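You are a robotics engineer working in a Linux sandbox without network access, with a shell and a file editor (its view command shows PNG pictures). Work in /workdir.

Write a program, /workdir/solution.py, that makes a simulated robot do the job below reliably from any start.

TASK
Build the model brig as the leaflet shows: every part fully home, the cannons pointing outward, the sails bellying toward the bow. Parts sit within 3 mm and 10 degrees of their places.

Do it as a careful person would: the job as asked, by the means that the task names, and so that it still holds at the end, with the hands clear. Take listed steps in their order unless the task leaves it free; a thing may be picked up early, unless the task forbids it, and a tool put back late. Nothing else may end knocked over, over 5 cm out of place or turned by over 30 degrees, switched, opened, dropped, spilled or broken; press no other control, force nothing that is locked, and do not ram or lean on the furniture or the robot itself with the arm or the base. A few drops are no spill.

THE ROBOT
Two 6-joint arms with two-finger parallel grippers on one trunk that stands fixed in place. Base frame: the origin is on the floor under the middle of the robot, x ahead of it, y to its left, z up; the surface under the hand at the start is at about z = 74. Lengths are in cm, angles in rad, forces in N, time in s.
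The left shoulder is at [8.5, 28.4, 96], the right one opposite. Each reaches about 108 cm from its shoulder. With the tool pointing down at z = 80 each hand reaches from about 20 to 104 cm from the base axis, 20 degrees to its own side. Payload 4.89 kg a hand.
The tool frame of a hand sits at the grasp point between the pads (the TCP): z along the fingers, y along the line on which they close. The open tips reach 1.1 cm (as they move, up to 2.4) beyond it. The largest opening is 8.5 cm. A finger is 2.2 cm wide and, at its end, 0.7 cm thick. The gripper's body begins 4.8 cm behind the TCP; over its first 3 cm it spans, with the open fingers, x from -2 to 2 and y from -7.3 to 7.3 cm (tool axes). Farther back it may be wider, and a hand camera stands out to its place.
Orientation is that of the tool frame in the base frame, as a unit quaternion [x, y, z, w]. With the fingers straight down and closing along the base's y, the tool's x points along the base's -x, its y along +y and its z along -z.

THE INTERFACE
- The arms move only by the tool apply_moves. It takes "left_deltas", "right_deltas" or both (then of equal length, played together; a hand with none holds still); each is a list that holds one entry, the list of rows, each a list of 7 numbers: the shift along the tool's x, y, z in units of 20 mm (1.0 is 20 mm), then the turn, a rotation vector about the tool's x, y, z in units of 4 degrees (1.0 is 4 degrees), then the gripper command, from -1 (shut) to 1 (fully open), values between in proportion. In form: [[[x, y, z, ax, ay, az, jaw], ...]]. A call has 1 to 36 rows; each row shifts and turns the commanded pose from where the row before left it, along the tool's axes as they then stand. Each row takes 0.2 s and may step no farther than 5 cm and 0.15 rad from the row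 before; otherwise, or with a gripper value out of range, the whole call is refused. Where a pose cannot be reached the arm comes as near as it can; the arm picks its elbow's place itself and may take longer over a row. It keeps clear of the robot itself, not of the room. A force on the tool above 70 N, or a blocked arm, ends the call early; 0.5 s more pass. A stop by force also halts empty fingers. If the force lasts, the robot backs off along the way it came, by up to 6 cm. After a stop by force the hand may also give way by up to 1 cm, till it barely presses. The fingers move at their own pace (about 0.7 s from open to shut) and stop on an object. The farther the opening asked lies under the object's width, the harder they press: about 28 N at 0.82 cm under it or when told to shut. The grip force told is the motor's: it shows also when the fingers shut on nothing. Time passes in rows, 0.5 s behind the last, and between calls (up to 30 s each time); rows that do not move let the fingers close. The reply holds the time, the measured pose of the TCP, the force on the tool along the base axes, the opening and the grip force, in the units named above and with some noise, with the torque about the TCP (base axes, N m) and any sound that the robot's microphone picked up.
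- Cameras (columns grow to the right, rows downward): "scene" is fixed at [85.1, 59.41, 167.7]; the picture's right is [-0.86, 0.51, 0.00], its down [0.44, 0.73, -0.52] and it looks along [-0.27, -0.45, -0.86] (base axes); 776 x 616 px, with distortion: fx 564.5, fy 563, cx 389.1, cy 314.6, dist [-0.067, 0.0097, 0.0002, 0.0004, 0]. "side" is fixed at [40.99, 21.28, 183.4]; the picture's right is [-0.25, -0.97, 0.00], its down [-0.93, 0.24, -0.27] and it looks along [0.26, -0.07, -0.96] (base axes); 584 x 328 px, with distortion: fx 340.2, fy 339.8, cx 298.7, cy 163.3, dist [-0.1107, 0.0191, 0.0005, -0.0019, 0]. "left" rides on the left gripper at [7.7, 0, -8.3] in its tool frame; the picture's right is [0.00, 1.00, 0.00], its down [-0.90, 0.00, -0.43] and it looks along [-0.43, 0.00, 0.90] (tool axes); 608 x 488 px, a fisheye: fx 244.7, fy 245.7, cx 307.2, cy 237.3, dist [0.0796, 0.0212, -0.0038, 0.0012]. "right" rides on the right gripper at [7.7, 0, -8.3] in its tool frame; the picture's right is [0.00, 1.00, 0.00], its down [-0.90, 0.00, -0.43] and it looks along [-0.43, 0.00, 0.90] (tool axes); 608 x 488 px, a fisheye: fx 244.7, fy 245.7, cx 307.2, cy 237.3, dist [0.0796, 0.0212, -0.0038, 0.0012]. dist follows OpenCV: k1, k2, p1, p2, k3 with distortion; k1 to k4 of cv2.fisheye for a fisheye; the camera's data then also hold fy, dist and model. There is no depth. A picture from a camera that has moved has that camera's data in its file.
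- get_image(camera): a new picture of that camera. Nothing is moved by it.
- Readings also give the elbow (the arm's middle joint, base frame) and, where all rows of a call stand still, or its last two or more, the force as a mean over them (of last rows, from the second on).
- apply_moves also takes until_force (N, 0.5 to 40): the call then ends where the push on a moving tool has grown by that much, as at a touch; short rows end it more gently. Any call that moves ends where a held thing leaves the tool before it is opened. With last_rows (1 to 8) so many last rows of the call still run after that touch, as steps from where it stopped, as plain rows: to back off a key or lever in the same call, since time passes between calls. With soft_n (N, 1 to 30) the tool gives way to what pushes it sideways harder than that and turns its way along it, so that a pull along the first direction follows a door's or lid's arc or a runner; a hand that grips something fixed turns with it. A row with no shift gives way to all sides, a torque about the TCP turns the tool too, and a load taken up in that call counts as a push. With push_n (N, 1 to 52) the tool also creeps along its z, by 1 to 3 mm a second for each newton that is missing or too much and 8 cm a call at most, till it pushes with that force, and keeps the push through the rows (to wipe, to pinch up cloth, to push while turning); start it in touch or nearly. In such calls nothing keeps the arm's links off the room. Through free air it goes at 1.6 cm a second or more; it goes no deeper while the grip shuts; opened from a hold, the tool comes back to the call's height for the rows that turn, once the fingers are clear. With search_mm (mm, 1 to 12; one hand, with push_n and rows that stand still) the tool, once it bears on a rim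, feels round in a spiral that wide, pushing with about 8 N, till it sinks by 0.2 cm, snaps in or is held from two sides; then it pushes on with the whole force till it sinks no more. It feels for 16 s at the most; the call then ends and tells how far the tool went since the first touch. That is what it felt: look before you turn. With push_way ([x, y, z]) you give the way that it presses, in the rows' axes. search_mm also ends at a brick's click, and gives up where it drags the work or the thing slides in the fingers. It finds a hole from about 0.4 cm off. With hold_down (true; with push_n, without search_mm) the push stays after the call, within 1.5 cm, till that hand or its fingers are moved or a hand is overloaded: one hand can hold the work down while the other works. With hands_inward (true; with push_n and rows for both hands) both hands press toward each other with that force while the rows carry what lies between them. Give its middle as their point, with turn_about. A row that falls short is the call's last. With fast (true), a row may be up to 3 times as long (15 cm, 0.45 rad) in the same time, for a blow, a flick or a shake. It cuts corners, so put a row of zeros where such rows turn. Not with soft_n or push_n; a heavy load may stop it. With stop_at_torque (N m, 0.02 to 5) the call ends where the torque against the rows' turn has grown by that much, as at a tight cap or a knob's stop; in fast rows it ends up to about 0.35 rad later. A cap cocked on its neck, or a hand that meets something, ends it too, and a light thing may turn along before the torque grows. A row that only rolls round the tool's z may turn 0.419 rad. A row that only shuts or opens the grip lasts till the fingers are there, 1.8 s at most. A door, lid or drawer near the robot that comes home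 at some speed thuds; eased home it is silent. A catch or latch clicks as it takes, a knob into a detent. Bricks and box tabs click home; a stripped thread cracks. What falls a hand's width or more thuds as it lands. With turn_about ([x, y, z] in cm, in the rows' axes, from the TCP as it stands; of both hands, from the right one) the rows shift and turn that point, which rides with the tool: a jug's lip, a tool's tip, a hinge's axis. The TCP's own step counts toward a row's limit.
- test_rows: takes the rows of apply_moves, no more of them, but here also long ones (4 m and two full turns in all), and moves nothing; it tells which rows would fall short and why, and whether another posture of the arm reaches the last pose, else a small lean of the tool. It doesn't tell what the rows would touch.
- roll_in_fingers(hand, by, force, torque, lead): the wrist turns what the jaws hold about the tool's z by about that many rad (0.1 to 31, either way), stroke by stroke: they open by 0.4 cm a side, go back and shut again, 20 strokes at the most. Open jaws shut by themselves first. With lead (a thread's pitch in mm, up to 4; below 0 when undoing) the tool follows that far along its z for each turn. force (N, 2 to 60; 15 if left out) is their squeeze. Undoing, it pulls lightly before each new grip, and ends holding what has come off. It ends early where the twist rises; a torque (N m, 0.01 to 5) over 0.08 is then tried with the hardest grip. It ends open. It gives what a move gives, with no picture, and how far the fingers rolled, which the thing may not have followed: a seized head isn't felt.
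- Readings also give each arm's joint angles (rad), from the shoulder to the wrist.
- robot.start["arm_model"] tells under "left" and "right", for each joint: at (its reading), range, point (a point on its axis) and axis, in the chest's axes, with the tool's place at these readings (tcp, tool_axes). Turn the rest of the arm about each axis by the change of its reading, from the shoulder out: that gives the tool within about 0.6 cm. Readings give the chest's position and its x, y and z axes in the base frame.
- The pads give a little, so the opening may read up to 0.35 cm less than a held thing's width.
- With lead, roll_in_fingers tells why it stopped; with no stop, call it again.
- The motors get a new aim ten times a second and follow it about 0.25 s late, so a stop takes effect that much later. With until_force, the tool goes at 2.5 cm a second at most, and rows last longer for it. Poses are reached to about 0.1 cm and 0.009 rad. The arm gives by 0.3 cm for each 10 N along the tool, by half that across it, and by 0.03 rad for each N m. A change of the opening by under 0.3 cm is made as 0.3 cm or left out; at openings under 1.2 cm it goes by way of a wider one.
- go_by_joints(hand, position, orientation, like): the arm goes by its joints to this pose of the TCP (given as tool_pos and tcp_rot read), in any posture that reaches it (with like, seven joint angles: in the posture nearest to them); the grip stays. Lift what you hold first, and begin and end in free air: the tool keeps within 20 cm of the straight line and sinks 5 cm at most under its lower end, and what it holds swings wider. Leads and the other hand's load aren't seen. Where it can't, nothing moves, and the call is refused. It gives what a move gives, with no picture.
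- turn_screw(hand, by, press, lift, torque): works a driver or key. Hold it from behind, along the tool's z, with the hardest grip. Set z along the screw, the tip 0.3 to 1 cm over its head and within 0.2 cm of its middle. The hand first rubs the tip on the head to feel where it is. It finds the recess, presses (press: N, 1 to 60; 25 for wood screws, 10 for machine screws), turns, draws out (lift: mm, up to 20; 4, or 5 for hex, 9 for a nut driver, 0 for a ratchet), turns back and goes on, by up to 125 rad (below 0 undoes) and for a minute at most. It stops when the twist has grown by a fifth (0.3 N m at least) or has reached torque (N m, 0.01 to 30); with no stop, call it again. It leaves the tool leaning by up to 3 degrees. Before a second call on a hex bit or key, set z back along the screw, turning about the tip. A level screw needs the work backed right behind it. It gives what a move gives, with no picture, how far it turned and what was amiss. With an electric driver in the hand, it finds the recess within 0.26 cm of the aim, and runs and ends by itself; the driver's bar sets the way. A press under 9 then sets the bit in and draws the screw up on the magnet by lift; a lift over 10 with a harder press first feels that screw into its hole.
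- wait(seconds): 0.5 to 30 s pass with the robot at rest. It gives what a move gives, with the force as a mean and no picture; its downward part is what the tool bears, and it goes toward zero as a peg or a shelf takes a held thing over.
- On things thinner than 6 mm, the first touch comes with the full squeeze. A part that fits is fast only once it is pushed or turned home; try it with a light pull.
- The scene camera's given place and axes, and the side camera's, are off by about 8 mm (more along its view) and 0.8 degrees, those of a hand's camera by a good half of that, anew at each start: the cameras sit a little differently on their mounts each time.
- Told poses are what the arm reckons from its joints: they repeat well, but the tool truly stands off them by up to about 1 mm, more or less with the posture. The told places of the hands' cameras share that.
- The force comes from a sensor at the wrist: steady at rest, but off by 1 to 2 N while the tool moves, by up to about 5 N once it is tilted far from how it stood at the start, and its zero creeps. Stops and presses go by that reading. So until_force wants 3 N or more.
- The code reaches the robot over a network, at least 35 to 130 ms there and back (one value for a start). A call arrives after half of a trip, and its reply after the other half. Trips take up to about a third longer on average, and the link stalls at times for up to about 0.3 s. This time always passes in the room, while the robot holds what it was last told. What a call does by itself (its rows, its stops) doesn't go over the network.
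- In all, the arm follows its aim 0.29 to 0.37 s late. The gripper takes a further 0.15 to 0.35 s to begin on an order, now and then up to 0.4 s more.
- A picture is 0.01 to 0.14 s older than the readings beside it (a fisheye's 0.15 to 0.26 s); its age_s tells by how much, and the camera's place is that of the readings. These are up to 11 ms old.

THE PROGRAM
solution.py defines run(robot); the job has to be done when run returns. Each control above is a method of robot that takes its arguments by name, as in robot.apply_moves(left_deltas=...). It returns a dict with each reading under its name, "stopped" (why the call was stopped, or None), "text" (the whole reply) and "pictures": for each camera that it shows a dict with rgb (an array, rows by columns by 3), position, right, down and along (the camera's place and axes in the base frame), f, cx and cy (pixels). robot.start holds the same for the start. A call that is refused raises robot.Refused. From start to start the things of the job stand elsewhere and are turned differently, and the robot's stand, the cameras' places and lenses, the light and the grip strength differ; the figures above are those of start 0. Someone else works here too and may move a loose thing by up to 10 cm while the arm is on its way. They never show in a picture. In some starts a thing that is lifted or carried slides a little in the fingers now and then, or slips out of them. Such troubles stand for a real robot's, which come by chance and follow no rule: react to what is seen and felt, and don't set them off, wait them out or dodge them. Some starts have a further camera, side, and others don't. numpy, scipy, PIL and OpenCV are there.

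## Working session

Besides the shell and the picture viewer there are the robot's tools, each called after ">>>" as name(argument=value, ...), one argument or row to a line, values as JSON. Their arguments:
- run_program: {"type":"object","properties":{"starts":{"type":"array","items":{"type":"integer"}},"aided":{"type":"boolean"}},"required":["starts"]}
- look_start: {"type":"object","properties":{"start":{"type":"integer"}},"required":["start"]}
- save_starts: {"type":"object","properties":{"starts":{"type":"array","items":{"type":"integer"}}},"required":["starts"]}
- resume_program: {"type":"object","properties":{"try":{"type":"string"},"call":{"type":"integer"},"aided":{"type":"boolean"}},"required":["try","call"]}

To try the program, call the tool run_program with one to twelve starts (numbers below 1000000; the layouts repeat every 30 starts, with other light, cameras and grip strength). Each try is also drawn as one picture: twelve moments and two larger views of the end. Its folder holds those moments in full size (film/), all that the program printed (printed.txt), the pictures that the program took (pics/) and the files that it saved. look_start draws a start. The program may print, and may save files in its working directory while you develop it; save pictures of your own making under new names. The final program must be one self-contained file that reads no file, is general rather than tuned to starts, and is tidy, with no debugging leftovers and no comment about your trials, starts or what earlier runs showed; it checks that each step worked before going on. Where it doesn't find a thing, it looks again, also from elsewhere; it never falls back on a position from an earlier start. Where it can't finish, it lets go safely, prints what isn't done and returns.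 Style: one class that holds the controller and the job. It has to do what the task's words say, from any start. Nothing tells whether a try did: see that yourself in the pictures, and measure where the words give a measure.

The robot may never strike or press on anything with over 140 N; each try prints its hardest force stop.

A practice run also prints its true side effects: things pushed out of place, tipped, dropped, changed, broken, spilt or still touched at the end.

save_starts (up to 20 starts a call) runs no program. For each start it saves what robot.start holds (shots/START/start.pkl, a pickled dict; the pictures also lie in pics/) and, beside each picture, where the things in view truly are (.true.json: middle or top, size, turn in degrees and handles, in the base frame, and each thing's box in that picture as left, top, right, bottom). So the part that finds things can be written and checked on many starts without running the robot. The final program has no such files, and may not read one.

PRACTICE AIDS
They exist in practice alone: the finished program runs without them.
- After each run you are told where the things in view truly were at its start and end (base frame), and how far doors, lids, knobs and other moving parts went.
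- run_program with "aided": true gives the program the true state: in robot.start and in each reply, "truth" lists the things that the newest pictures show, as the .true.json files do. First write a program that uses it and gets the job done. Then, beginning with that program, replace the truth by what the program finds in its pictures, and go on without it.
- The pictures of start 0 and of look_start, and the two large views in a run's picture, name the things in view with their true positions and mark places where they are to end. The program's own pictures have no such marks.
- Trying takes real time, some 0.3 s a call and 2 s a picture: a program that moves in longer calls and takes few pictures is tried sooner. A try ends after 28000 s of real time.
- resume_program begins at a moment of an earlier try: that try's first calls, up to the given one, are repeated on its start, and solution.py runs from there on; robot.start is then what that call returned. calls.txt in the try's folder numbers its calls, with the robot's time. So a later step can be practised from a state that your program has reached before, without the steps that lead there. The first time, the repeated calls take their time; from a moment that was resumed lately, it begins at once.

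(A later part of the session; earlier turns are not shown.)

View /workdir/o.png

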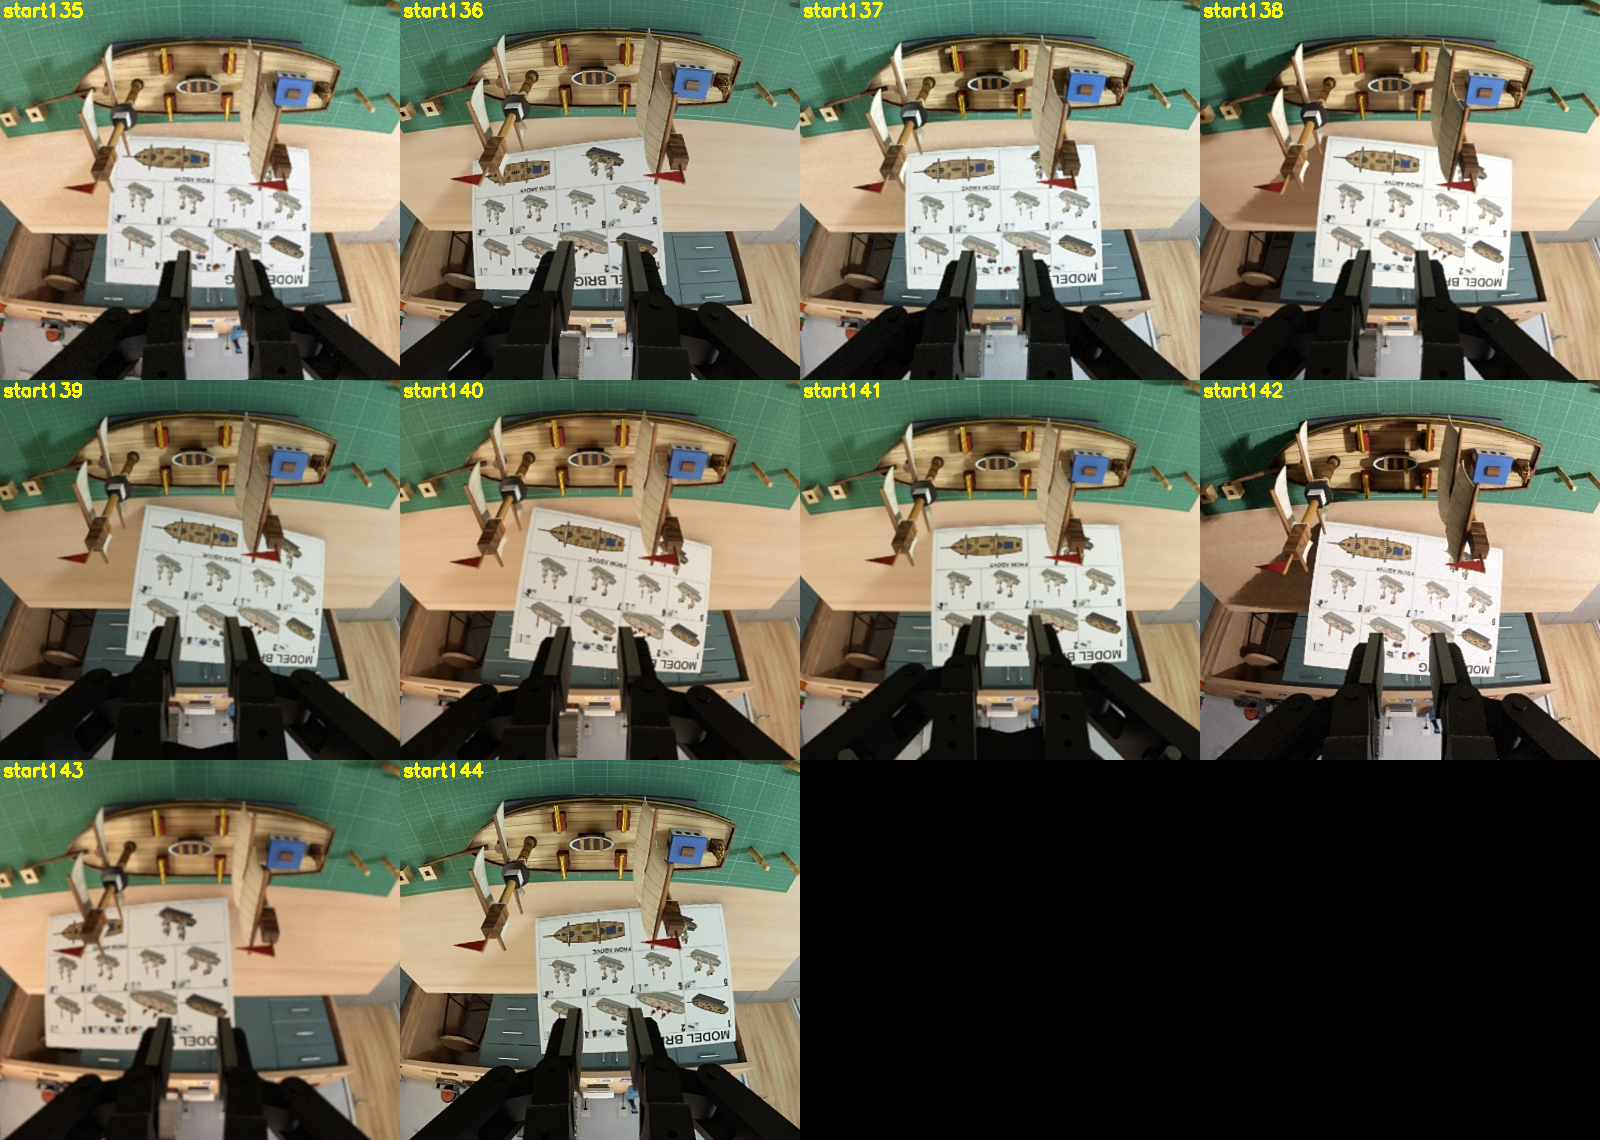

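```bash
cd /workdir && head -30 runs/033_start135/calls.txt; cat runs/033_start135/printed.txt; grep -il "left the tool\|thud" runs/033_*/calls.txt
```

```text
1 3.7 s apply_moves
2 5.9 s apply_moves
3 6.0 s get_image
4 8.4 s apply_moves
5 8.4 s get_image
6 11.1 s apply_moves
7 11.1 s get_image
8 14.5 s apply_moves
9 14.6 s get_image
10 17.4 s apply_moves
11 17.5 s get_image
12 21.5 s apply_moves
13 21.6 s get_image
14 24.1 s apply_moves
15 24.2 s get_image
16 28.8 s apply_moves
17 33.3 s apply_moves
18 33.4 s get_image
19 36.6 s apply_moves
20 36.7 s get_image
21 39.3 s apply_moves
22 39.4 s get_image
23 43.5 s apply_moves
24 43.6 s get_image
25 46.2 s apply_moves
26 46.3 s get_image
27 49.0 s apply_moves
28 49.1 s get_image
29 51.3 s apply_moves
30 51.4 s get_image
The brig is built.
```

>>> run_program(
  starts=[145,146,147,148,149,150,151,152,153,154],
)

```text
start 145: the program ran to its end; ended at 1031 s after 409 calls; force stops 0; side effects: none; picture: runs/034_start145/film.png
truly, at the start (base frame, cm): ship cannon middle [43.4, 41.6, 76.1], turned 53.0 degrees; ship cannon middle [37.0, -8.6, 75.3], turned 0.0 degrees; ship cannon middle [45.6, 3.2, 76.1], turned 164.0 degrees; ship cannon middle [50.3, 0.9, 76.1], turned 0.0 degrees; deck house middle [48.2, -11.7, 76.7], turned -101.0 degrees; ship boat middle [47.4, 11.4, 76.0], turned 99.0 degrees; ship helm middle [41.8, -5.0, 76.8], turned -136.0 degrees; thick mast middle [66.0, -32.0, 80.9], turned -90.0 degrees; wide sail middle [63.0, 36.2, 78.9], turned -90.0 degrees; topmast middle [52.8, -30.0, 79.5], turned -8.0 degrees; narrow sail middle [47.0, 36.2, 79.1], turned -90.0 degrees; pennant middle [41.0, -34.7, 76.8], turned -52.0 degrees; thick mast middle [66.0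, -39.0, 80.9], turned -90.0 degrees; wide sail middle [63.0, 28.7, 78.9], turned -90.0 degrees; topmast middle [59.6, -37.2, 79.5], turned -81.0 degrees; narrow sail middle [47.0, 28.7, 79.1], turned -90.0 degrees
truly, at the end (base frame, cm): ship cannon middle [56.3, -4.0, 82.9], turned -90.0 degrees; ship cannon middle [63.6, 4.5, 82.9], turned 90.0 degrees; ship cannon middle [63.7, -4.0, 82.9], turned 90.0 degrees; ship cannon middle [56.2, 4.5, 82.9], turned -90.0 degrees; deck house middle [59.9, 13.3, 83.5], turned -90.0 degrees; ship boat middle [59.9, 0.2, 82.8], turned 90.0 degrees; ship helm middle [59.8, 18.4, 83.6], turned -90.0 degrees; thick mast middle [60.0, -8.5, 86.1], turned -180.0 degrees; wide sail middle [60.0, -9.3, 88.0], turned -90.0 degrees; topmast middle [52.8, -30.0, 79.5], turned -8.0 degrees; narrow sail middle [47.0, 36.2, 79.1], turned -90.0 degrees; pennant middle [41.0, -34.7, 76.8], turned -52.0 degrees; thick mast middle [59.8, 8.3, 86.1], turned -90.0 degrees; wide sail middle [42.6, -17.6, 76.1], turned 45.0 degrees; topmast middle [59.6, -37.2, 79.5], turned -81.0 degrees; narrow sail middle [47.0, 28.7, 79.1], turned -90.0 degrees
Not fitted: wide sail, topmast, topmast, narrow sail, narrow sail, pennant, pennant

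start 146: the program ran to its end; ended at 884 s after 415 calls; force stops 0; side effects: none; picture: runs/034_start146/film.png
truly, at the start (base frame, cm): ship cannon middle [64.6, 44.4, 75.3], turned -48.0 degrees; ship cannon middle [58.5, 20.3, 76.1], turned 15.0 degrees; ship cannon middle [58.5, 9.9, 76.1], turned 75.0 degrees; ship cannon middle [54.9, 3.7, 76.1], turned -4.0 degrees; deck house middle [52.5, -19.2, 76.7], turned -57.0 degrees; ship boat middle [55.6, -4.7, 76.0], turned -103.0 degrees; ship helm middle [67.0, -44.1, 76.8], turned 92.0 degrees; thick mast middle [76.0, -32.0, 80.9], turned -90.0 degrees; wide sail middle [73.0, 36.2, 78.9], turned -90.0 degrees; topmast middle [81.5, -36.2, 79.5], turned -69.0 degrees; narrow sail middle [57.0, 36.2, 79.1], turned -90.0 degrees; pennant middle [59.7, -30.9, 76.8], turned -118.0 degrees; thick mast middle [76.0, -39.0, 80.9], turned -90.0 degrees; wide sail middle [73.0, 28.7, 78.9], turned -90.0 degrees; topmast middle [80.6, -30.0, 79.5], turned 117.0 degrees; narrow sail middle [57.0, 28.7, 79.1], turned -90.0 degrees
truly, at the end (base frame, cm): ship cannon middle [73.7, -3.9, 82.9], turned 90.0 degrees; ship cannon middle [66.3, 4.5, 82.9], turned -90.0 degrees; ship cannon middle [73.7, 4.5, 82.9], turned 90.0 degrees; ship cannon middle [66.3, -3.9, 82.9], turned -90.0 degrees; deck house middle [70.0, 13.3, 83.5], turned -90.0 degrees; ship boat middle [70.0, 0.3, 82.8], turned -90.0 degrees; ship helm middle [70.0, 18.4, 83.6], turned 90.0 degrees; thick mast middle [70.0, -8.5, 86.1], turned -90.0 degrees; wide sail middle [70.0, -9.4, 88.0], turned -90.0 degrees; topmast middle [70.0, 8.3, 95.6], turned -90.0 degrees; narrow sail middle [70.1, 7.4, 96.4], turned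 -90.0 degrees; pennant middle [70.1, 6.9, 101.0], turned -90.0 degrees; thick mast middle [70.0, 8.3, 86.1], turned -90.0 degrees; wide sail middle [70.0, 7.4, 88.0], turned -90.0 degrees; topmast middle [70.1, -8.6, 95.6], turned 90.0 degrees; narrow sail middle [70.1, -9.4, 96.4], turned -90.0 degrees
The brig is built.

start 147: the program ran to its end; ended at 791 s after 393 calls; force stops 0; side effects: none; picture: runs/034_start147/film.png
truly, at the start (base frame, cm): ship cannon middle [65.6, 38.9, 76.1], turned 124.0 degrees; ship cannon middle [55.1, 22.2, 76.1], turned 171.0 degrees; ship cannon middle [66.9, 13.9, 76.1], turned -6.0 degrees; ship cannon middle [61.9, 18.0, 76.1], turned -63.0 degrees; deck house middle [64.8, -1.5, 76.7], turned -165.0 degrees; ship boat middle [64.8, 25.1, 76.0], turned 114.0 degrees; ship helm middle [56.6, -4.5, 76.8], turned -119.0 degrees; thick mast middle [81.0, -17.0, 80.9], turned -90.0 degrees; wide sail middle [78.0, 51.2, 78.9], turned -90.0 degrees; topmast middle [63.1, -11.1, 79.5], turned -94.0 degrees; narrow sail middle [62.0, 51.2, 79.1], turned -90.0 degrees; pennant middle [55.0, -25.8, 76.8], turned 82.0 degrees; thick mast middle [81.0, -24.0, 80.9], turned -90.0 degrees; wide sail middle [78.0, 43.7, 78.9], turned -90.0 degrees; topmast middle [55.2, -19.6, 79.5], turned 77.0 degrees; narrow sail middle [62.0, 43.7, 79.1], turned -90.0 degrees
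truly, at the end (base frame, cm): ship cannon middle [78.7, 19.5, 82.9], turned 90.0 degrees; ship cannon middle [71.3, 19.5, 82.9], turned -89.0 degrees; ship cannon middle [78.7, 11.0, 82.9], turned 90.0 degrees; ship cannon middle [71.3, 11.0, 82.9], turned -90.0 degrees; deck house middle [75.0, 28.3, 83.5], turned 90.0 degrees; ship boat middle [75.0, 15.2, 82.8], turned 90.0 degrees; ship helm middle [75.0, 33.4, 83.6], turned -90.0 degrees; thick mast middle [75.0, 23.3, 86.1], turned -90.0 degrees; wide sail middle [75.0, 22.4, 88.0], turned -90.0 degrees; topmast middle [75.0, 23.2, 95.6], turned -90.0 degrees; narrow sail middle [75.1, 22.4, 96.4], turned -90.0 degrees; pennant middle [75.1, 5.1, 101.0], turned -90.0 degrees; thick mast middle [75.0, 6.5, 86.1], turned -90.0 degrees; wide sail middle [75.0, 5.6, 88.0], turned -90.0 degrees; topmast middle [75.0, 6.4, 95.5], turned 90.0 degrees; narrow sail middle [75.1, 5.5, 96.4], turned -90.0 degrees
The brig is built.

start 148: the program ran to its end; ended at 835 s after 398 calls; force stops 0; side effects: none; picture: runs/034_start148/film.png
truly, at the start (base frame, cm): ship cannon middle [52.5, -8.2, 75.9], turned 123.0 degrees; ship cannon middle [63.7, 36.4, 76.1], turned 13.0 degrees; ship cannon middle [60.7, 5.0, 76.1], turned -88.0 degrees; ship cannon middle [65.7, 0.7, 76.1], turned -84.0 degrees; deck house middle [63.1, -28.2, 76.7], turned 77.0 degrees; ship boat middle [61.5, -8.5, 76.0], turned -84.0 degrees; ship helm middle [55.3, -18.2, 76.8], turned 11.0 degrees; thick mast middle [81.0, -37.0, 80.9], turned -90.0 degrees; wide sail middle [78.0, 31.2, 78.9], turned -90.0 degrees; topmast middle [59.1, -48.1, 79.5], turned -171.0 degrees; narrow sail middle [62.0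, 31.2, 79.1], turned -90.0 degrees; pennant middle [67.5, -34.6, 76.8], turned -41.0 degrees; thick mast middle [81.0, -44.0, 80.9], turned -90.0 degrees; wide sail middle [78.0, 23.7, 78.9], turned -90.0 degrees; topmast middle [86.0, -29.8, 79.5], turned -18.0 degrees; narrow sail middle [62.0, 23.7, 79.1], turned -90.0 degrees
truly, at the end (base frame, cm): ship cannon middle [78.4, -9.1, 82.9], turned 89.0 degrees; ship cannon middle [78.5, -0.6, 82.9], turned 89.0 degrees; ship cannon middle [71.0, -8.9, 82.9], turned -91.0 degrees; ship cannon middle [71.1, -0.4, 82.9], turned -91.0 degrees; deck house middle [75.0, 8.2, 83.5], turned 89.0 degrees; ship boat middle [74.7, -4.7, 82.8], turned -91.0 degrees; ship helm middle [75.0, 13.4, 83.6], turned 89.0 degrees; thick mast middle [74.6, -13.5, 86.1], turned -91.0 degrees; wide sail middle [74.9, 2.4, 88.0], turned -91.0 degrees; topmast middle [74.6, -13.6, 95.6], turned 179.0 degrees; narrow sail middle [74.9, 2.3, 96.4], turned -91.0 degrees; pennant middle [74.6, -15.0, 101.0], turned -91.0 degrees; thick mast middle [74.9, 3.3, 86.1], turned -91.0 degrees; wide sail middle [74.6, -14.4, 88.0], turned -91.0 degrees; topmast middle [74.9, 3.2, 95.6], turned -1.0 degrees; narrow sail middle [74.7, -14.4, 96.4], turned -91.0 degrees
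The brig is built.

start 149: the program ran to its end; ended at 801 s after 381 calls; force stops 0; side effects: none; picture: runs/034_start149/film.png
truly, at the start (base frame, cm): ship cannon middle [42.8, 21.0, 76.1], turned -83.0 degrees; ship cannon middle [38.2, 14.7, 76.1], turned -28.0 degrees; ship cannon middle [45.2, 11.7, 76.1], turned -68.0 degrees; ship cannon middle [50.9, 1.1, 76.1], turned 155.0 degrees; deck house middle [41.8, -6.5, 76.7], turned 109.0 degrees; ship boat middle [46.5, 1.5, 76.0], turned -84.0 degrees; ship helm middle [49.8, -13.0, 76.8], turned -60.0 degrees; thick mast middle [66.0, -27.0, 80.9], turned -90.0 degrees; wide sail middle [63.0, 41.2, 78.9], turned -90.0 degrees; topmast middle [42.4, -24.3, 79.5], turned 125.0 degrees; narrow sail middle [47.0, 41.2, 79.1], turned -90.0 degrees; pennant middle [50.0, -36.2, 76.8], turned -48.0 degrees; thick mast middle [66.0, -34.0, 80.9], turned -90.0 degrees; wide sail middle [63.0, 33.7, 78.9], turned -90.0 degrees; topmast middle [57.0, -30.3, 79.5], turned 39.0 degrees; narrow sail middle [47.0, 33.7, 79.1], turned -90.0 degrees
truly, at the end (base frame, cm): ship cannon middle [56.3, 1.0, 82.9], turned -90.0 degrees; ship cannon middle [63.7, 1.0, 82.9], turned 90.0 degrees; ship cannon middle [63.7, 9.5, 82.9], turned 90.0 degrees; ship cannon middle [56.3, 9.5, 82.9], turned -90.0 degrees; deck house middle [60.0, 18.3, 83.5], turned -90.0 degrees; ship boat middle [60.0, 5.3, 82.8], turned -90.0 degrees; ship helm middle [60.0, 23.4, 83.6], turned 91.0 degrees; thick mast middle [60.0, -3.5, 86.1], turned -90.0 degrees; wide sail middle [60.0, 12.4, 88.0], turned -90.0 degrees; topmast middle [60.0, -3.5, 95.5], turned 91.0 degrees; narrow sail middle [60.1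, 12.3, 96.4], turned -90.0 degrees; pennant middle [60.1, -4.9, 101.0], turned -89.0 degrees; thick mast middle [60.0, 13.3, 86.1], turned -90.0 degrees; wide sail middle [60.1, -4.4, 88.0], turned -89.0 degrees; topmast middle [60.0, 13.2, 95.6], turned 0.0 degrees; narrow sail middle [60.1, -4.4, 96.4], turned -89.0 degrees
The brig is built.

start 150: the program ran to its end; ended at 857 s after 419 calls; force stops 0; side effects: none; picture: runs/034_start150/film.png
truly, at the start (base frame, cm): ship cannon middle [70.0, 51.7, 76.1], turned 135.0 degrees; ship cannon middle [51.2, 6.3, 76.1], turned 43.0 degrees; ship cannon middle [57.2, 8.3, 76.1], turned -139.0 degrees; ship cannon middle [55.7, 14.4, 76.1], turned -81.0 degrees; deck house middle [55.4, -9.2, 76.7], turned 99.0 degrees; ship boat middle [58.7, 1.5, 76.0], turned 12.0 degrees; ship helm middle [48.9, 1.1, 76.8], turned 16.0 degrees; thick mast middle [76.0, -22.0, 80.9], turned -90.0 degrees; wide sail middle [73.0, 46.2, 78.9], turned -90.0 degrees; topmast middle [81.9, -14.5, 79.5], turned 167.0 degrees; narrow sail middle [57.0, 46.2, 79.1], turned -90.0 degrees; pennant middle [54.8, -16.3, 76.8], turned 10.0 degrees; thick mast middle [76.0, -29.0, 80.9], turned -90.0 degrees; wide sail middle [73.0, 38.7, 78.9], turned -90.0 degrees; topmast middle [48.6, -16.5, 79.5], turned 10.0 degrees; narrow sail middle [57.0, 38.7, 79.1], turned -90.0 degrees
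truly, at the end (base frame, cm): ship cannon middle [73.7, 14.5, 82.9], turned 90.0 degrees; ship cannon middle [73.7, 6.0, 82.9], turned 90.0 degrees; ship cannon middle [66.3, 14.5, 82.9], turned -90.0 degrees; ship cannon middle [66.3, 6.0, 82.9], turned -90.0 degrees; deck house middle [70.0, 23.3, 83.5], turned 90.0 degrees; ship boat middle [70.0, 10.2, 82.8], turned -90.0 degrees; ship helm middle [70.1, 28.4, 83.6], turned 90.0 degrees; thick mast middle [70.0, 18.3, 86.1], turned -90.0 degrees; wide sail middle [70.0, 17.4, 88.0], turned -90.0 degrees; topmast middle [70.1, 1.4, 95.6], turned -180.0 degrees; narrow sail middle [70.1, 17.4, 96.4], turned -90.0 degrees; pennant middle [70.1, 16.8, 101.0], turned -90.0 degrees; thick mast middle [70.0, 1.5, 86.1], turned -90.0 degrees; wide sail middle [70.0, 0.6, 88.0], turned -90.0 degrees; topmast middle [70.1, 18.2, 95.6], turned 90.0 degrees; narrow sail middle [70.1, 0.6, 96.4], turned -90.0 degrees
The brig is built.

start 151: the program ran to its end; ended at 861 s after 413 calls; force stops 0; side effects: none; picture: runs/034_start151/film.png
truly, at the start (base frame, cm): ship cannon middle [44.0, 24.7, 76.1], turned 111.0 degrees; ship cannon middle [43.8, -4.4, 76.1], turned -17.0 degrees; ship cannon middle [56.1, 13.7, 76.1], turned 97.0 degrees; ship cannon middle [55.4, 7.8, 76.1], turned -178.0 degrees; deck house middle [53.7, -3.6, 76.7], turned -61.0 degrees; ship boat middle [51.5, 6.5, 76.0], turned -84.0 degrees; ship helm middle [54.5, -10.7, 76.8], turned -110.0 degrees; thick mast middle [71.0, -22.0, 80.9], turned -90.0 degrees; wide sail middle [68.0, 46.2, 78.9], turned -90.0 degrees; topmast middle [46.7, -27.6, 79.5], turned 122.0 degrees; narrow sail middle [52.0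, 46.2, 79.1], turned -90.0 degrees; pennant middle [66.9, -20.4, 76.8], turned 126.0 degrees; thick mast middle [71.0, -29.0, 80.9], turned -90.0 degrees; wide sail middle [68.0, 38.7, 78.9], turned -90.0 degrees; topmast middle [60.0, -33.7, 79.5], turned 150.0 degrees; narrow sail middle [52.0, 38.7, 79.1], turned -90.0 degrees
truly, at the end (base frame, cm): ship cannon middle [68.7, 6.0, 82.9], turned 91.0 degrees; ship cannon middle [61.4, 6.0, 82.9], turned -90.0 degrees; ship cannon middle [68.7, 14.5, 82.9], turned 90.0 degrees; ship cannon middle [61.3, 14.5, 82.9], turned -90.0 degrees; deck house middle [65.0, 23.3, 83.5], turned 90.0 degrees; ship boat middle [65.0, 10.2, 82.8], turned -90.0 degrees; ship helm middle [65.1, 28.4, 83.6], turned -90.0 degrees; thick mast middle [65.0, 18.3, 86.1], turned -90.0 degrees; wide sail middle [65.1, 17.4, 88.0], turned -90.0 degrees; topmast middle [65.1, 1.4, 95.6], turned 90.0 degrees; narrow sail middle [65.1, 17.4, 96.4], turned -90.0 degrees; pennant middle [65.0, 16.9, 101.0], turned -91.0 degrees; thick mast middle [65.0, 1.5, 86.1], turned -90.0 degrees; wide sail middle [65.0, 0.6, 88.0], turned -90.0 degrees; topmast middle [65.1, 18.2, 95.5], turned -180.0 degrees; narrow sail middle [65.1, 0.6, 96.4], turned -90.0 degrees
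The brig is built.

start 152: the program ran to its end; ended at 845 s after 398 calls; force stops 0; side effects: none; picture: runs/034_start152/film.png
truly, at the start (base frame, cm): ship cannon middle [64.2, 36.5, 76.1], turned -153.0 degrees; ship cannon middle [49.1, 19.0, 76.1], turned 118.0 degrees; ship cannon middle [55.6, 6.4, 76.1], turned 118.0 degrees; ship cannon middle [58.2, 0.7, 76.1], turned -144.0 degrees; deck house middle [50.4, -25.1, 76.7], turned -126.0 degrees; ship boat middle [57.1, -10.8, 76.0], turned 87.0 degrees; ship helm middle [53.7, -17.0, 76.8], turned 130.0 degrees; thick mast middle [76.0, -37.0, 80.9], turned -90.0 degrees; wide sail middle [73.0, 31.2, 78.9], turned -90.0 degrees; topmast middle [81.4, -44.9, 79.5], turned 157.0 degrees; narrow sail middle [57.0, 31.2, 79.1], turned -90.0 degrees; pennant middle [53.2, -44.8, 76.8], turned -177.0 degrees; thick mast middle [76.0, -44.0, 80.9], turned -90.0 degrees; wide sail middle [73.0, 23.7, 78.9], turned -90.0 degrees; topmast middle [80.0, -31.0, 79.5], turned 75.0 degrees; narrow sail middle [57.0, 23.7, 79.1], turned -90.0 degrees
truly, at the end (base frame, cm): ship cannon middle [66.3, -8.9, 82.9], turned -90.0 degrees; ship cannon middle [73.7, -0.4, 82.9], turned 91.0 degrees; ship cannon middle [73.7, -9.0, 82.9], turned 90.0 degrees; ship cannon middle [66.3, -0.5, 82.9], turned -90.0 degrees; deck house middle [70.0, 8.3, 83.5], turned -90.0 degrees; ship boat middle [70.0, -4.7, 82.8], turned 90.0 degrees; ship helm middle [70.0, 13.4, 83.6], turned 91.0 degrees; thick mast middle [70.0, -13.5, 86.1], turned -90.0 degrees; wide sail middle [70.0, -14.4, 88.0], turned -89.0 degrees; topmast middle [70.0, 3.3, 95.5], turned -180.0 degrees; narrow sail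 middle [70.1, 2.4, 96.4], turned -89.0 degrees; pennant middle [70.1, -15.0, 101.0], turned -89.0 degrees; thick mast middle [70.0, 3.3, 86.1], turned -90.0 degrees; wide sail middle [70.0, 2.4, 88.0], turned -90.0 degrees; topmast middle [70.0, -13.6, 95.6], turned 91.0 degrees; narrow sail middle [70.1, -14.4, 96.4], turned -89.0 degrees
The brig is built.

start 153: the program ran to its end; ended at 920 s after 447 calls; force stops 0; side effects: none; picture: runs/034_start153/film.png
truly, at the start (base frame, cm): ship cannon middle [57.1, 25.8, 75.3], turned 89.0 degrees; ship cannon middle [61.2, 11.1, 76.1], turned -80.0 degrees; ship cannon middle [65.7, 20.0, 76.1], turned -88.0 degrees; ship cannon middle [71.8, 13.1, 76.1], turned -2.0 degrees; deck house middle [59.3, 3.2, 76.7], turned -114.0 degrees; ship boat middle [71.4, 5.9, 76.0], turned -72.0 degrees; ship helm middle [69.7, -6.7, 76.8], turned -98.0 degrees; thick mast middle [86.0, -22.0, 80.9], turned -90.0 degrees; wide sail middle [83.0, 46.2, 78.9], turned -90.0 degrees; topmast middle [61.3, -22.6, 79.5], turned 127.0 degrees; narrow sail middle [67.0, 46.2, 79.1], turned -90.0 degrees; pennant middle [67.4, -32.5, 76.8], turned -89.0 degrees; thick mast middle [86.0, -29.0, 80.9], turned -90.0 degrees; wide sail middle [83.0, 38.7, 78.9], turned -90.0 degrees; topmast middle [74.3, -32.9, 79.5], turned -80.0 degrees; narrow sail middle [67.0, 38.7, 79.1], turned -90.0 degrees
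truly, at the end (base frame, cm): ship cannon middle [83.7, 14.5, 82.9], turned 91.0 degrees; ship cannon middle [76.3, 6.0, 82.9], turned -90.0 degrees; ship cannon middle [76.3, 14.5, 82.9], turned -90.0 degrees; ship cannon middle [83.7, 6.0, 82.9], turned 90.0 degrees; deck house middle [80.0, 23.3, 83.5], turned -90.0 degrees; ship boat middle [80.0, 10.2, 82.8], turned 90.0 degrees; ship helm middle [80.0, 28.4, 83.6], turned -90.0 degrees; thick mast middle [80.0, 18.3, 86.1], turned -90.0 degrees; wide sail middle [80.0, 17.4, 88.0], turned -90.0 degrees; topmast middle [80.0, 18.2, 95.5], turned -180.0 degrees; narrow sail middle [80.0, 17.4, 96.4], turned -90.0 degrees; pennant middle [80.0, 0.0, 101.0], turned -90.0 degrees; thick mast middle [80.0, 1.5, 86.1], turned -90.0 degrees; wide sail middle [80.0, 0.6, 88.0], turned -90.0 degrees; topmast middle [80.0, 1.4, 95.6], turned -90.0 degrees; narrow sail middle [80.1, 0.5, 96.4], turned -90.0 degrees
The brig is built.

start 154: the program ran to its end; ended at 1011 s after 485 calls; force stops 0; side effects: none; picture: runs/034_start154/film.png
truly, at the start (base frame, cm): ship cannon middle [46.9, 32.2, 75.3], turned 180.0 degrees; ship cannon middle [48.9, 11.8, 76.1], turned -102.0 degrees; ship cannon middle [55.7, 15.0, 76.1], turned -88.0 degrees; ship cannon middle [59.6, 11.6, 76.1], turned 82.0 degrees; deck house middle [51.7, -6.6, 76.7], turned 14.0 degrees; ship boat middle [55.4, 0.5, 76.0], turned -160.0 degrees; ship helm middle [57.1, -11.5, 76.8], turned -93.0 degrees; thick mast middle [76.0, -27.0, 80.9], turned -90.0 degrees; wide sail middle [73.0, 41.2, 78.9], turned -90.0 degrees; topmast middle [89.6, -27.7, 75.0], turned -93.0 degrees; narrow sail middle [57.0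, 41.2, 79.1], turned -90.0 degrees; pennant middle [52.3, -36.5, 76.8], turned 108.0 degrees; thick mast middle [76.0, -34.0, 80.9], turned -90.0 degrees; wide sail middle [73.0, 33.7, 78.9], turned -90.0 degrees; topmast middle [63.7, -32.0, 79.5], turned -19.0 degrees; narrow sail middle [57.0, 33.7, 79.1], turned -90.0 degrees
truly, at the end (base frame, cm): ship cannon middle [73.6, 9.5, 82.9], turned 91.0 degrees; ship cannon middle [66.3, 1.0, 82.9], turned -90.0 degrees; ship cannon middle [66.2, 9.5, 82.9], turned -90.0 degrees; ship cannon middle [73.7, 1.1, 82.9], turned 90.0 degrees; deck house middle [69.9, 18.3, 83.5], turned -90.0 degrees; ship boat middle [70.0, 5.2, 82.8], turned 90.0 degrees; ship helm middle [69.9, 23.4, 83.6], turned -90.0 degrees; thick mast middle [69.9, 13.3, 86.1], turned -90.0 degrees; wide sail middle [70.0, 12.4, 88.0], turned -90.0 degrees; topmast middle [70.0, 13.2, 95.6], turned 180.0 degrees; narrow sail middle [70.0, 12.4, 96.4], turned -90.0 degrees; pennant middle [70.0, -5.0, 101.0], turned -90.0 degrees; thick mast middle [70.0, -3.5, 86.1], turned -90.0 degrees; wide sail middle [70.0, -4.4, 88.0], turned -90.0 degrees; topmast middle [70.0, -3.5, 95.6], turned 0.0 degrees; narrow sail middle [70.0, -4.4, 96.4], turned -90.0 degrees
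The brig is built.
```

View /workdir/runs/034_start145/film.png

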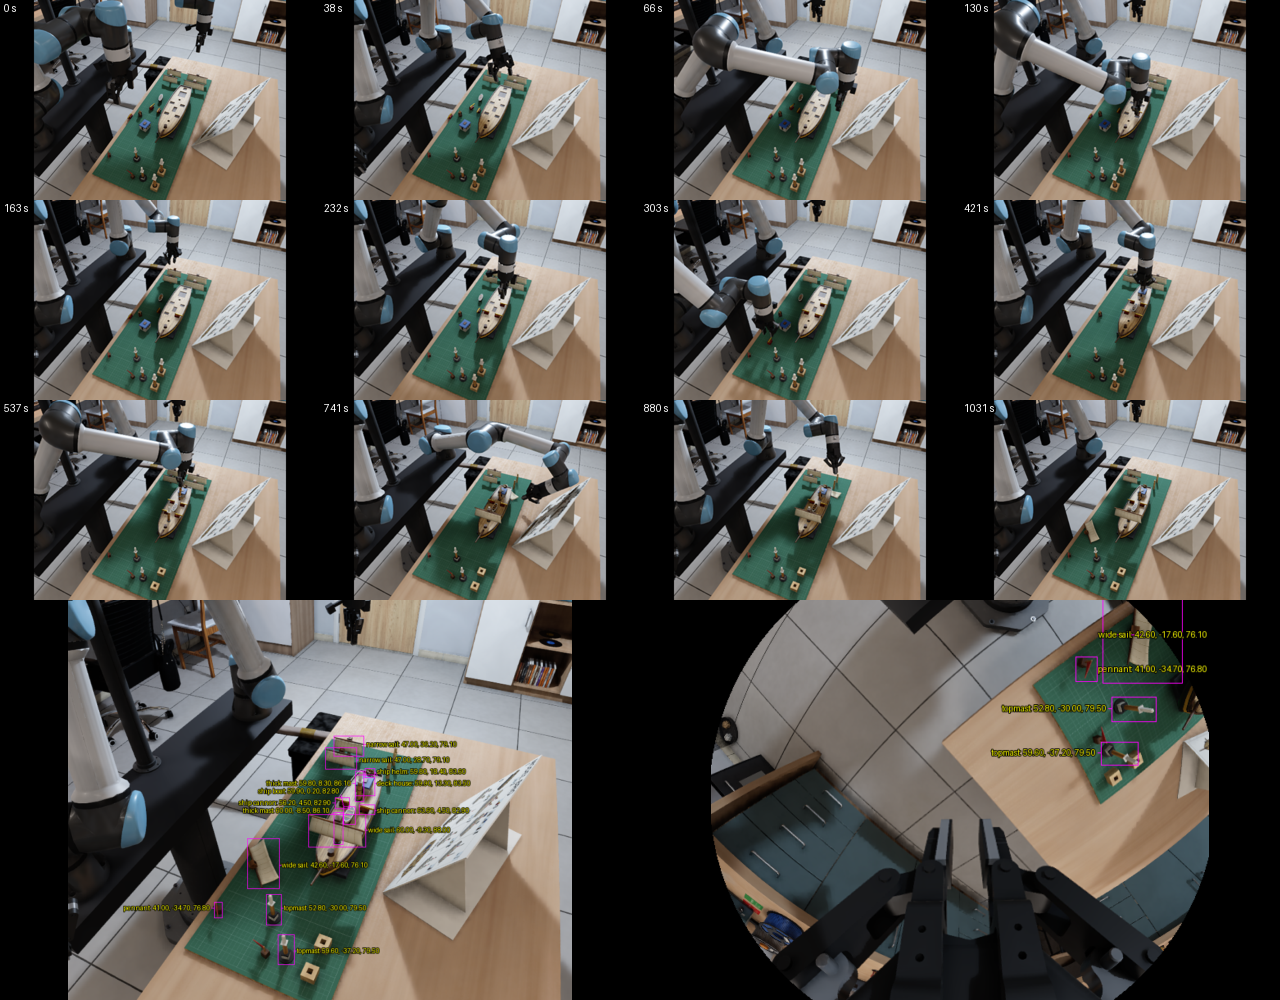

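```bash
cd /workdir && awk '{printf "%s:%s%s ", $1,$2,substr($4,1,1)}' runs/034_start145/calls.txt | cut -c1500-
```

```text
52:326.9a 153:328.6a 154:328.7g 155:330.1a 156:332.9a 157:336.6a 158:337.9a 159:342.4a 160:346.8a 161:346.9g 162:350.6a 163:351.9a 164:353.7a 165:357.5a 166:357.6g 167:361.6a 168:364.4a 169:365.6a 170:366.8a 171:366.9g 172:369.2a 173:370.9a 174:371.1g 175:372.7a 176:374.1a 177:377.7a 178:379.3a 179:381.9a 180:382.0g 181:385.6a 182:387.9a 183:389.6a 184:394.0a 185:394.1g 186:398.4a 187:400.4a 188:402.3a 189:405.3a 190:406.4a 191:407.6a 192:407.7g 193:410.1a 194:412.1a 195:412.2g 196:413.8a 197:417.0a 198:420.5a 199:421.9a 200:425.0a 201:425.1g 202:428.7a 203:430.3a 204:432.1a 205:434.2a 206:438.6a 207:438.7g 208:442.2a 209:444.0a 210:445.8a 211:448.7a 212:449.9a 213:451.0a 214:451.1g 215:453.4a 216:455.3a 217:455.4g 218:456.9a 219:458.2a 220:462.0a 221:463.4a 222:467.3a 223:470.4a 224:470.6g 225:474.1a 226:475.7a 227:477.7a 228:482.9a 229:483.0g 230:487.3a 231:489.1a 232:508.1a 233:509.2a 234:510.4a 235:510.5g 236:512.8a 237:514.5a 238:514.7g 239:519.3a 240:519.5g 241:523.2a 242:524.6a 243:526.5a 244:533.0a 245:533.1g 246:537.1a 247:538.9a 248:542.8a 249:543.9a 250:545.1a 251:545.2g 252:547.5a 253:549.5a 254:549.6g 255:554.4a 256:559.0a 257:559.1g 258:563.0a 259:564.5a 260:566.9a 261:569.8a 262:570.8a 263:571.7a 264:572.7a 265:574.1a 266:578.3a 267:578.4g 268:580.6a 269:580.7g 270:584.9a 271:585.0g 272:587.2a 273:587.3g 274:599.7a 275:599.8g 276:601.9a 277:602.0g 278:604.8a 279:604.9g 280:618.0a 281:618.1g 282:621.8a 283:623.4a 284:625.8a 285:631.9a 286:632.0g 287:635.9a 288:637.7a 289:639.5a 290:643.5a 291:644.7a 292:645.9a 293:646.0g 294:648.2a 295:650.0a 296:650.1g 297:662.2a 298:665.8a 299:669.2a 300:670.9a 301:674.0a 302:674.1g 303:676.8a 304:676.9g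 305:679.6a 306:679.7g 307:703.0a 308:706.4a 309:708.7a 310:710.5a 311:714.7a 312:714.8g 313:717.5a 314:717.6g 315:720.5a 316:720.6g 317:740.7a 318:744.1a 319:746.2a 320:747.8a 321:751.9a 322:752.0g 323:754.7a 324:754.8g 325:757.7a 326:757.8g 327:778.0a 328:778.1g 329:780.7a 330:780.9g 331:783.1a 332:783.2g 333:799.9a 334:803.3a 335:805.8a 336:807.4a 337:810.5a 338:810.6g 339:813.3a 340:813.4g 341:816.2a 342:816.4g 343:835.5a 344:839.0a 345:841.1a 346:842.7a 347:845.0a 348:845.1g 349:847.8a 350:847.9g 351:850.7a 352:850.8g 353:869.8a 354:873.1a 355:875.5a 356:877.1a 357:879.4a 358:879.5g 359:882.2a 360:882.3g 361:885.2a 362:885.3g 363:905.1a 364:908.7a 365:911.5a 366:913.3a 367:916.2a 368:916.3g 369:918.9a 370:919.1g 371:921.9a 372:922.0g 373:934.7a 374:934.8g 375:938.7a 376:940.1a 377:942.5a 378:943.5a 379:947.3a 380:953.7a 381:953.8g 382:957.0a 383:958.0a 384:960.0a 385:961.4a 386:963.1a 387:967.2a 388:967.3g 389:970.0a 390:970.1g 391:972.8a 392:973.0g 393:984.3a 394:986.6a 395:988.8a 396:993.1a 397:996.6a 398:998.4a 399:1000.2a 400:1003.6a 401:1003.8g 402:1006.4a 403:1006.5g 404:1009.2a 405:1009.4g 406:1021.6a 407:1023.8a 408:1026.1a 409:1031.1a 
```

```bash
cd /workdir && python3 fin.py 034_start145 255 332
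```

```text
(no output)
```

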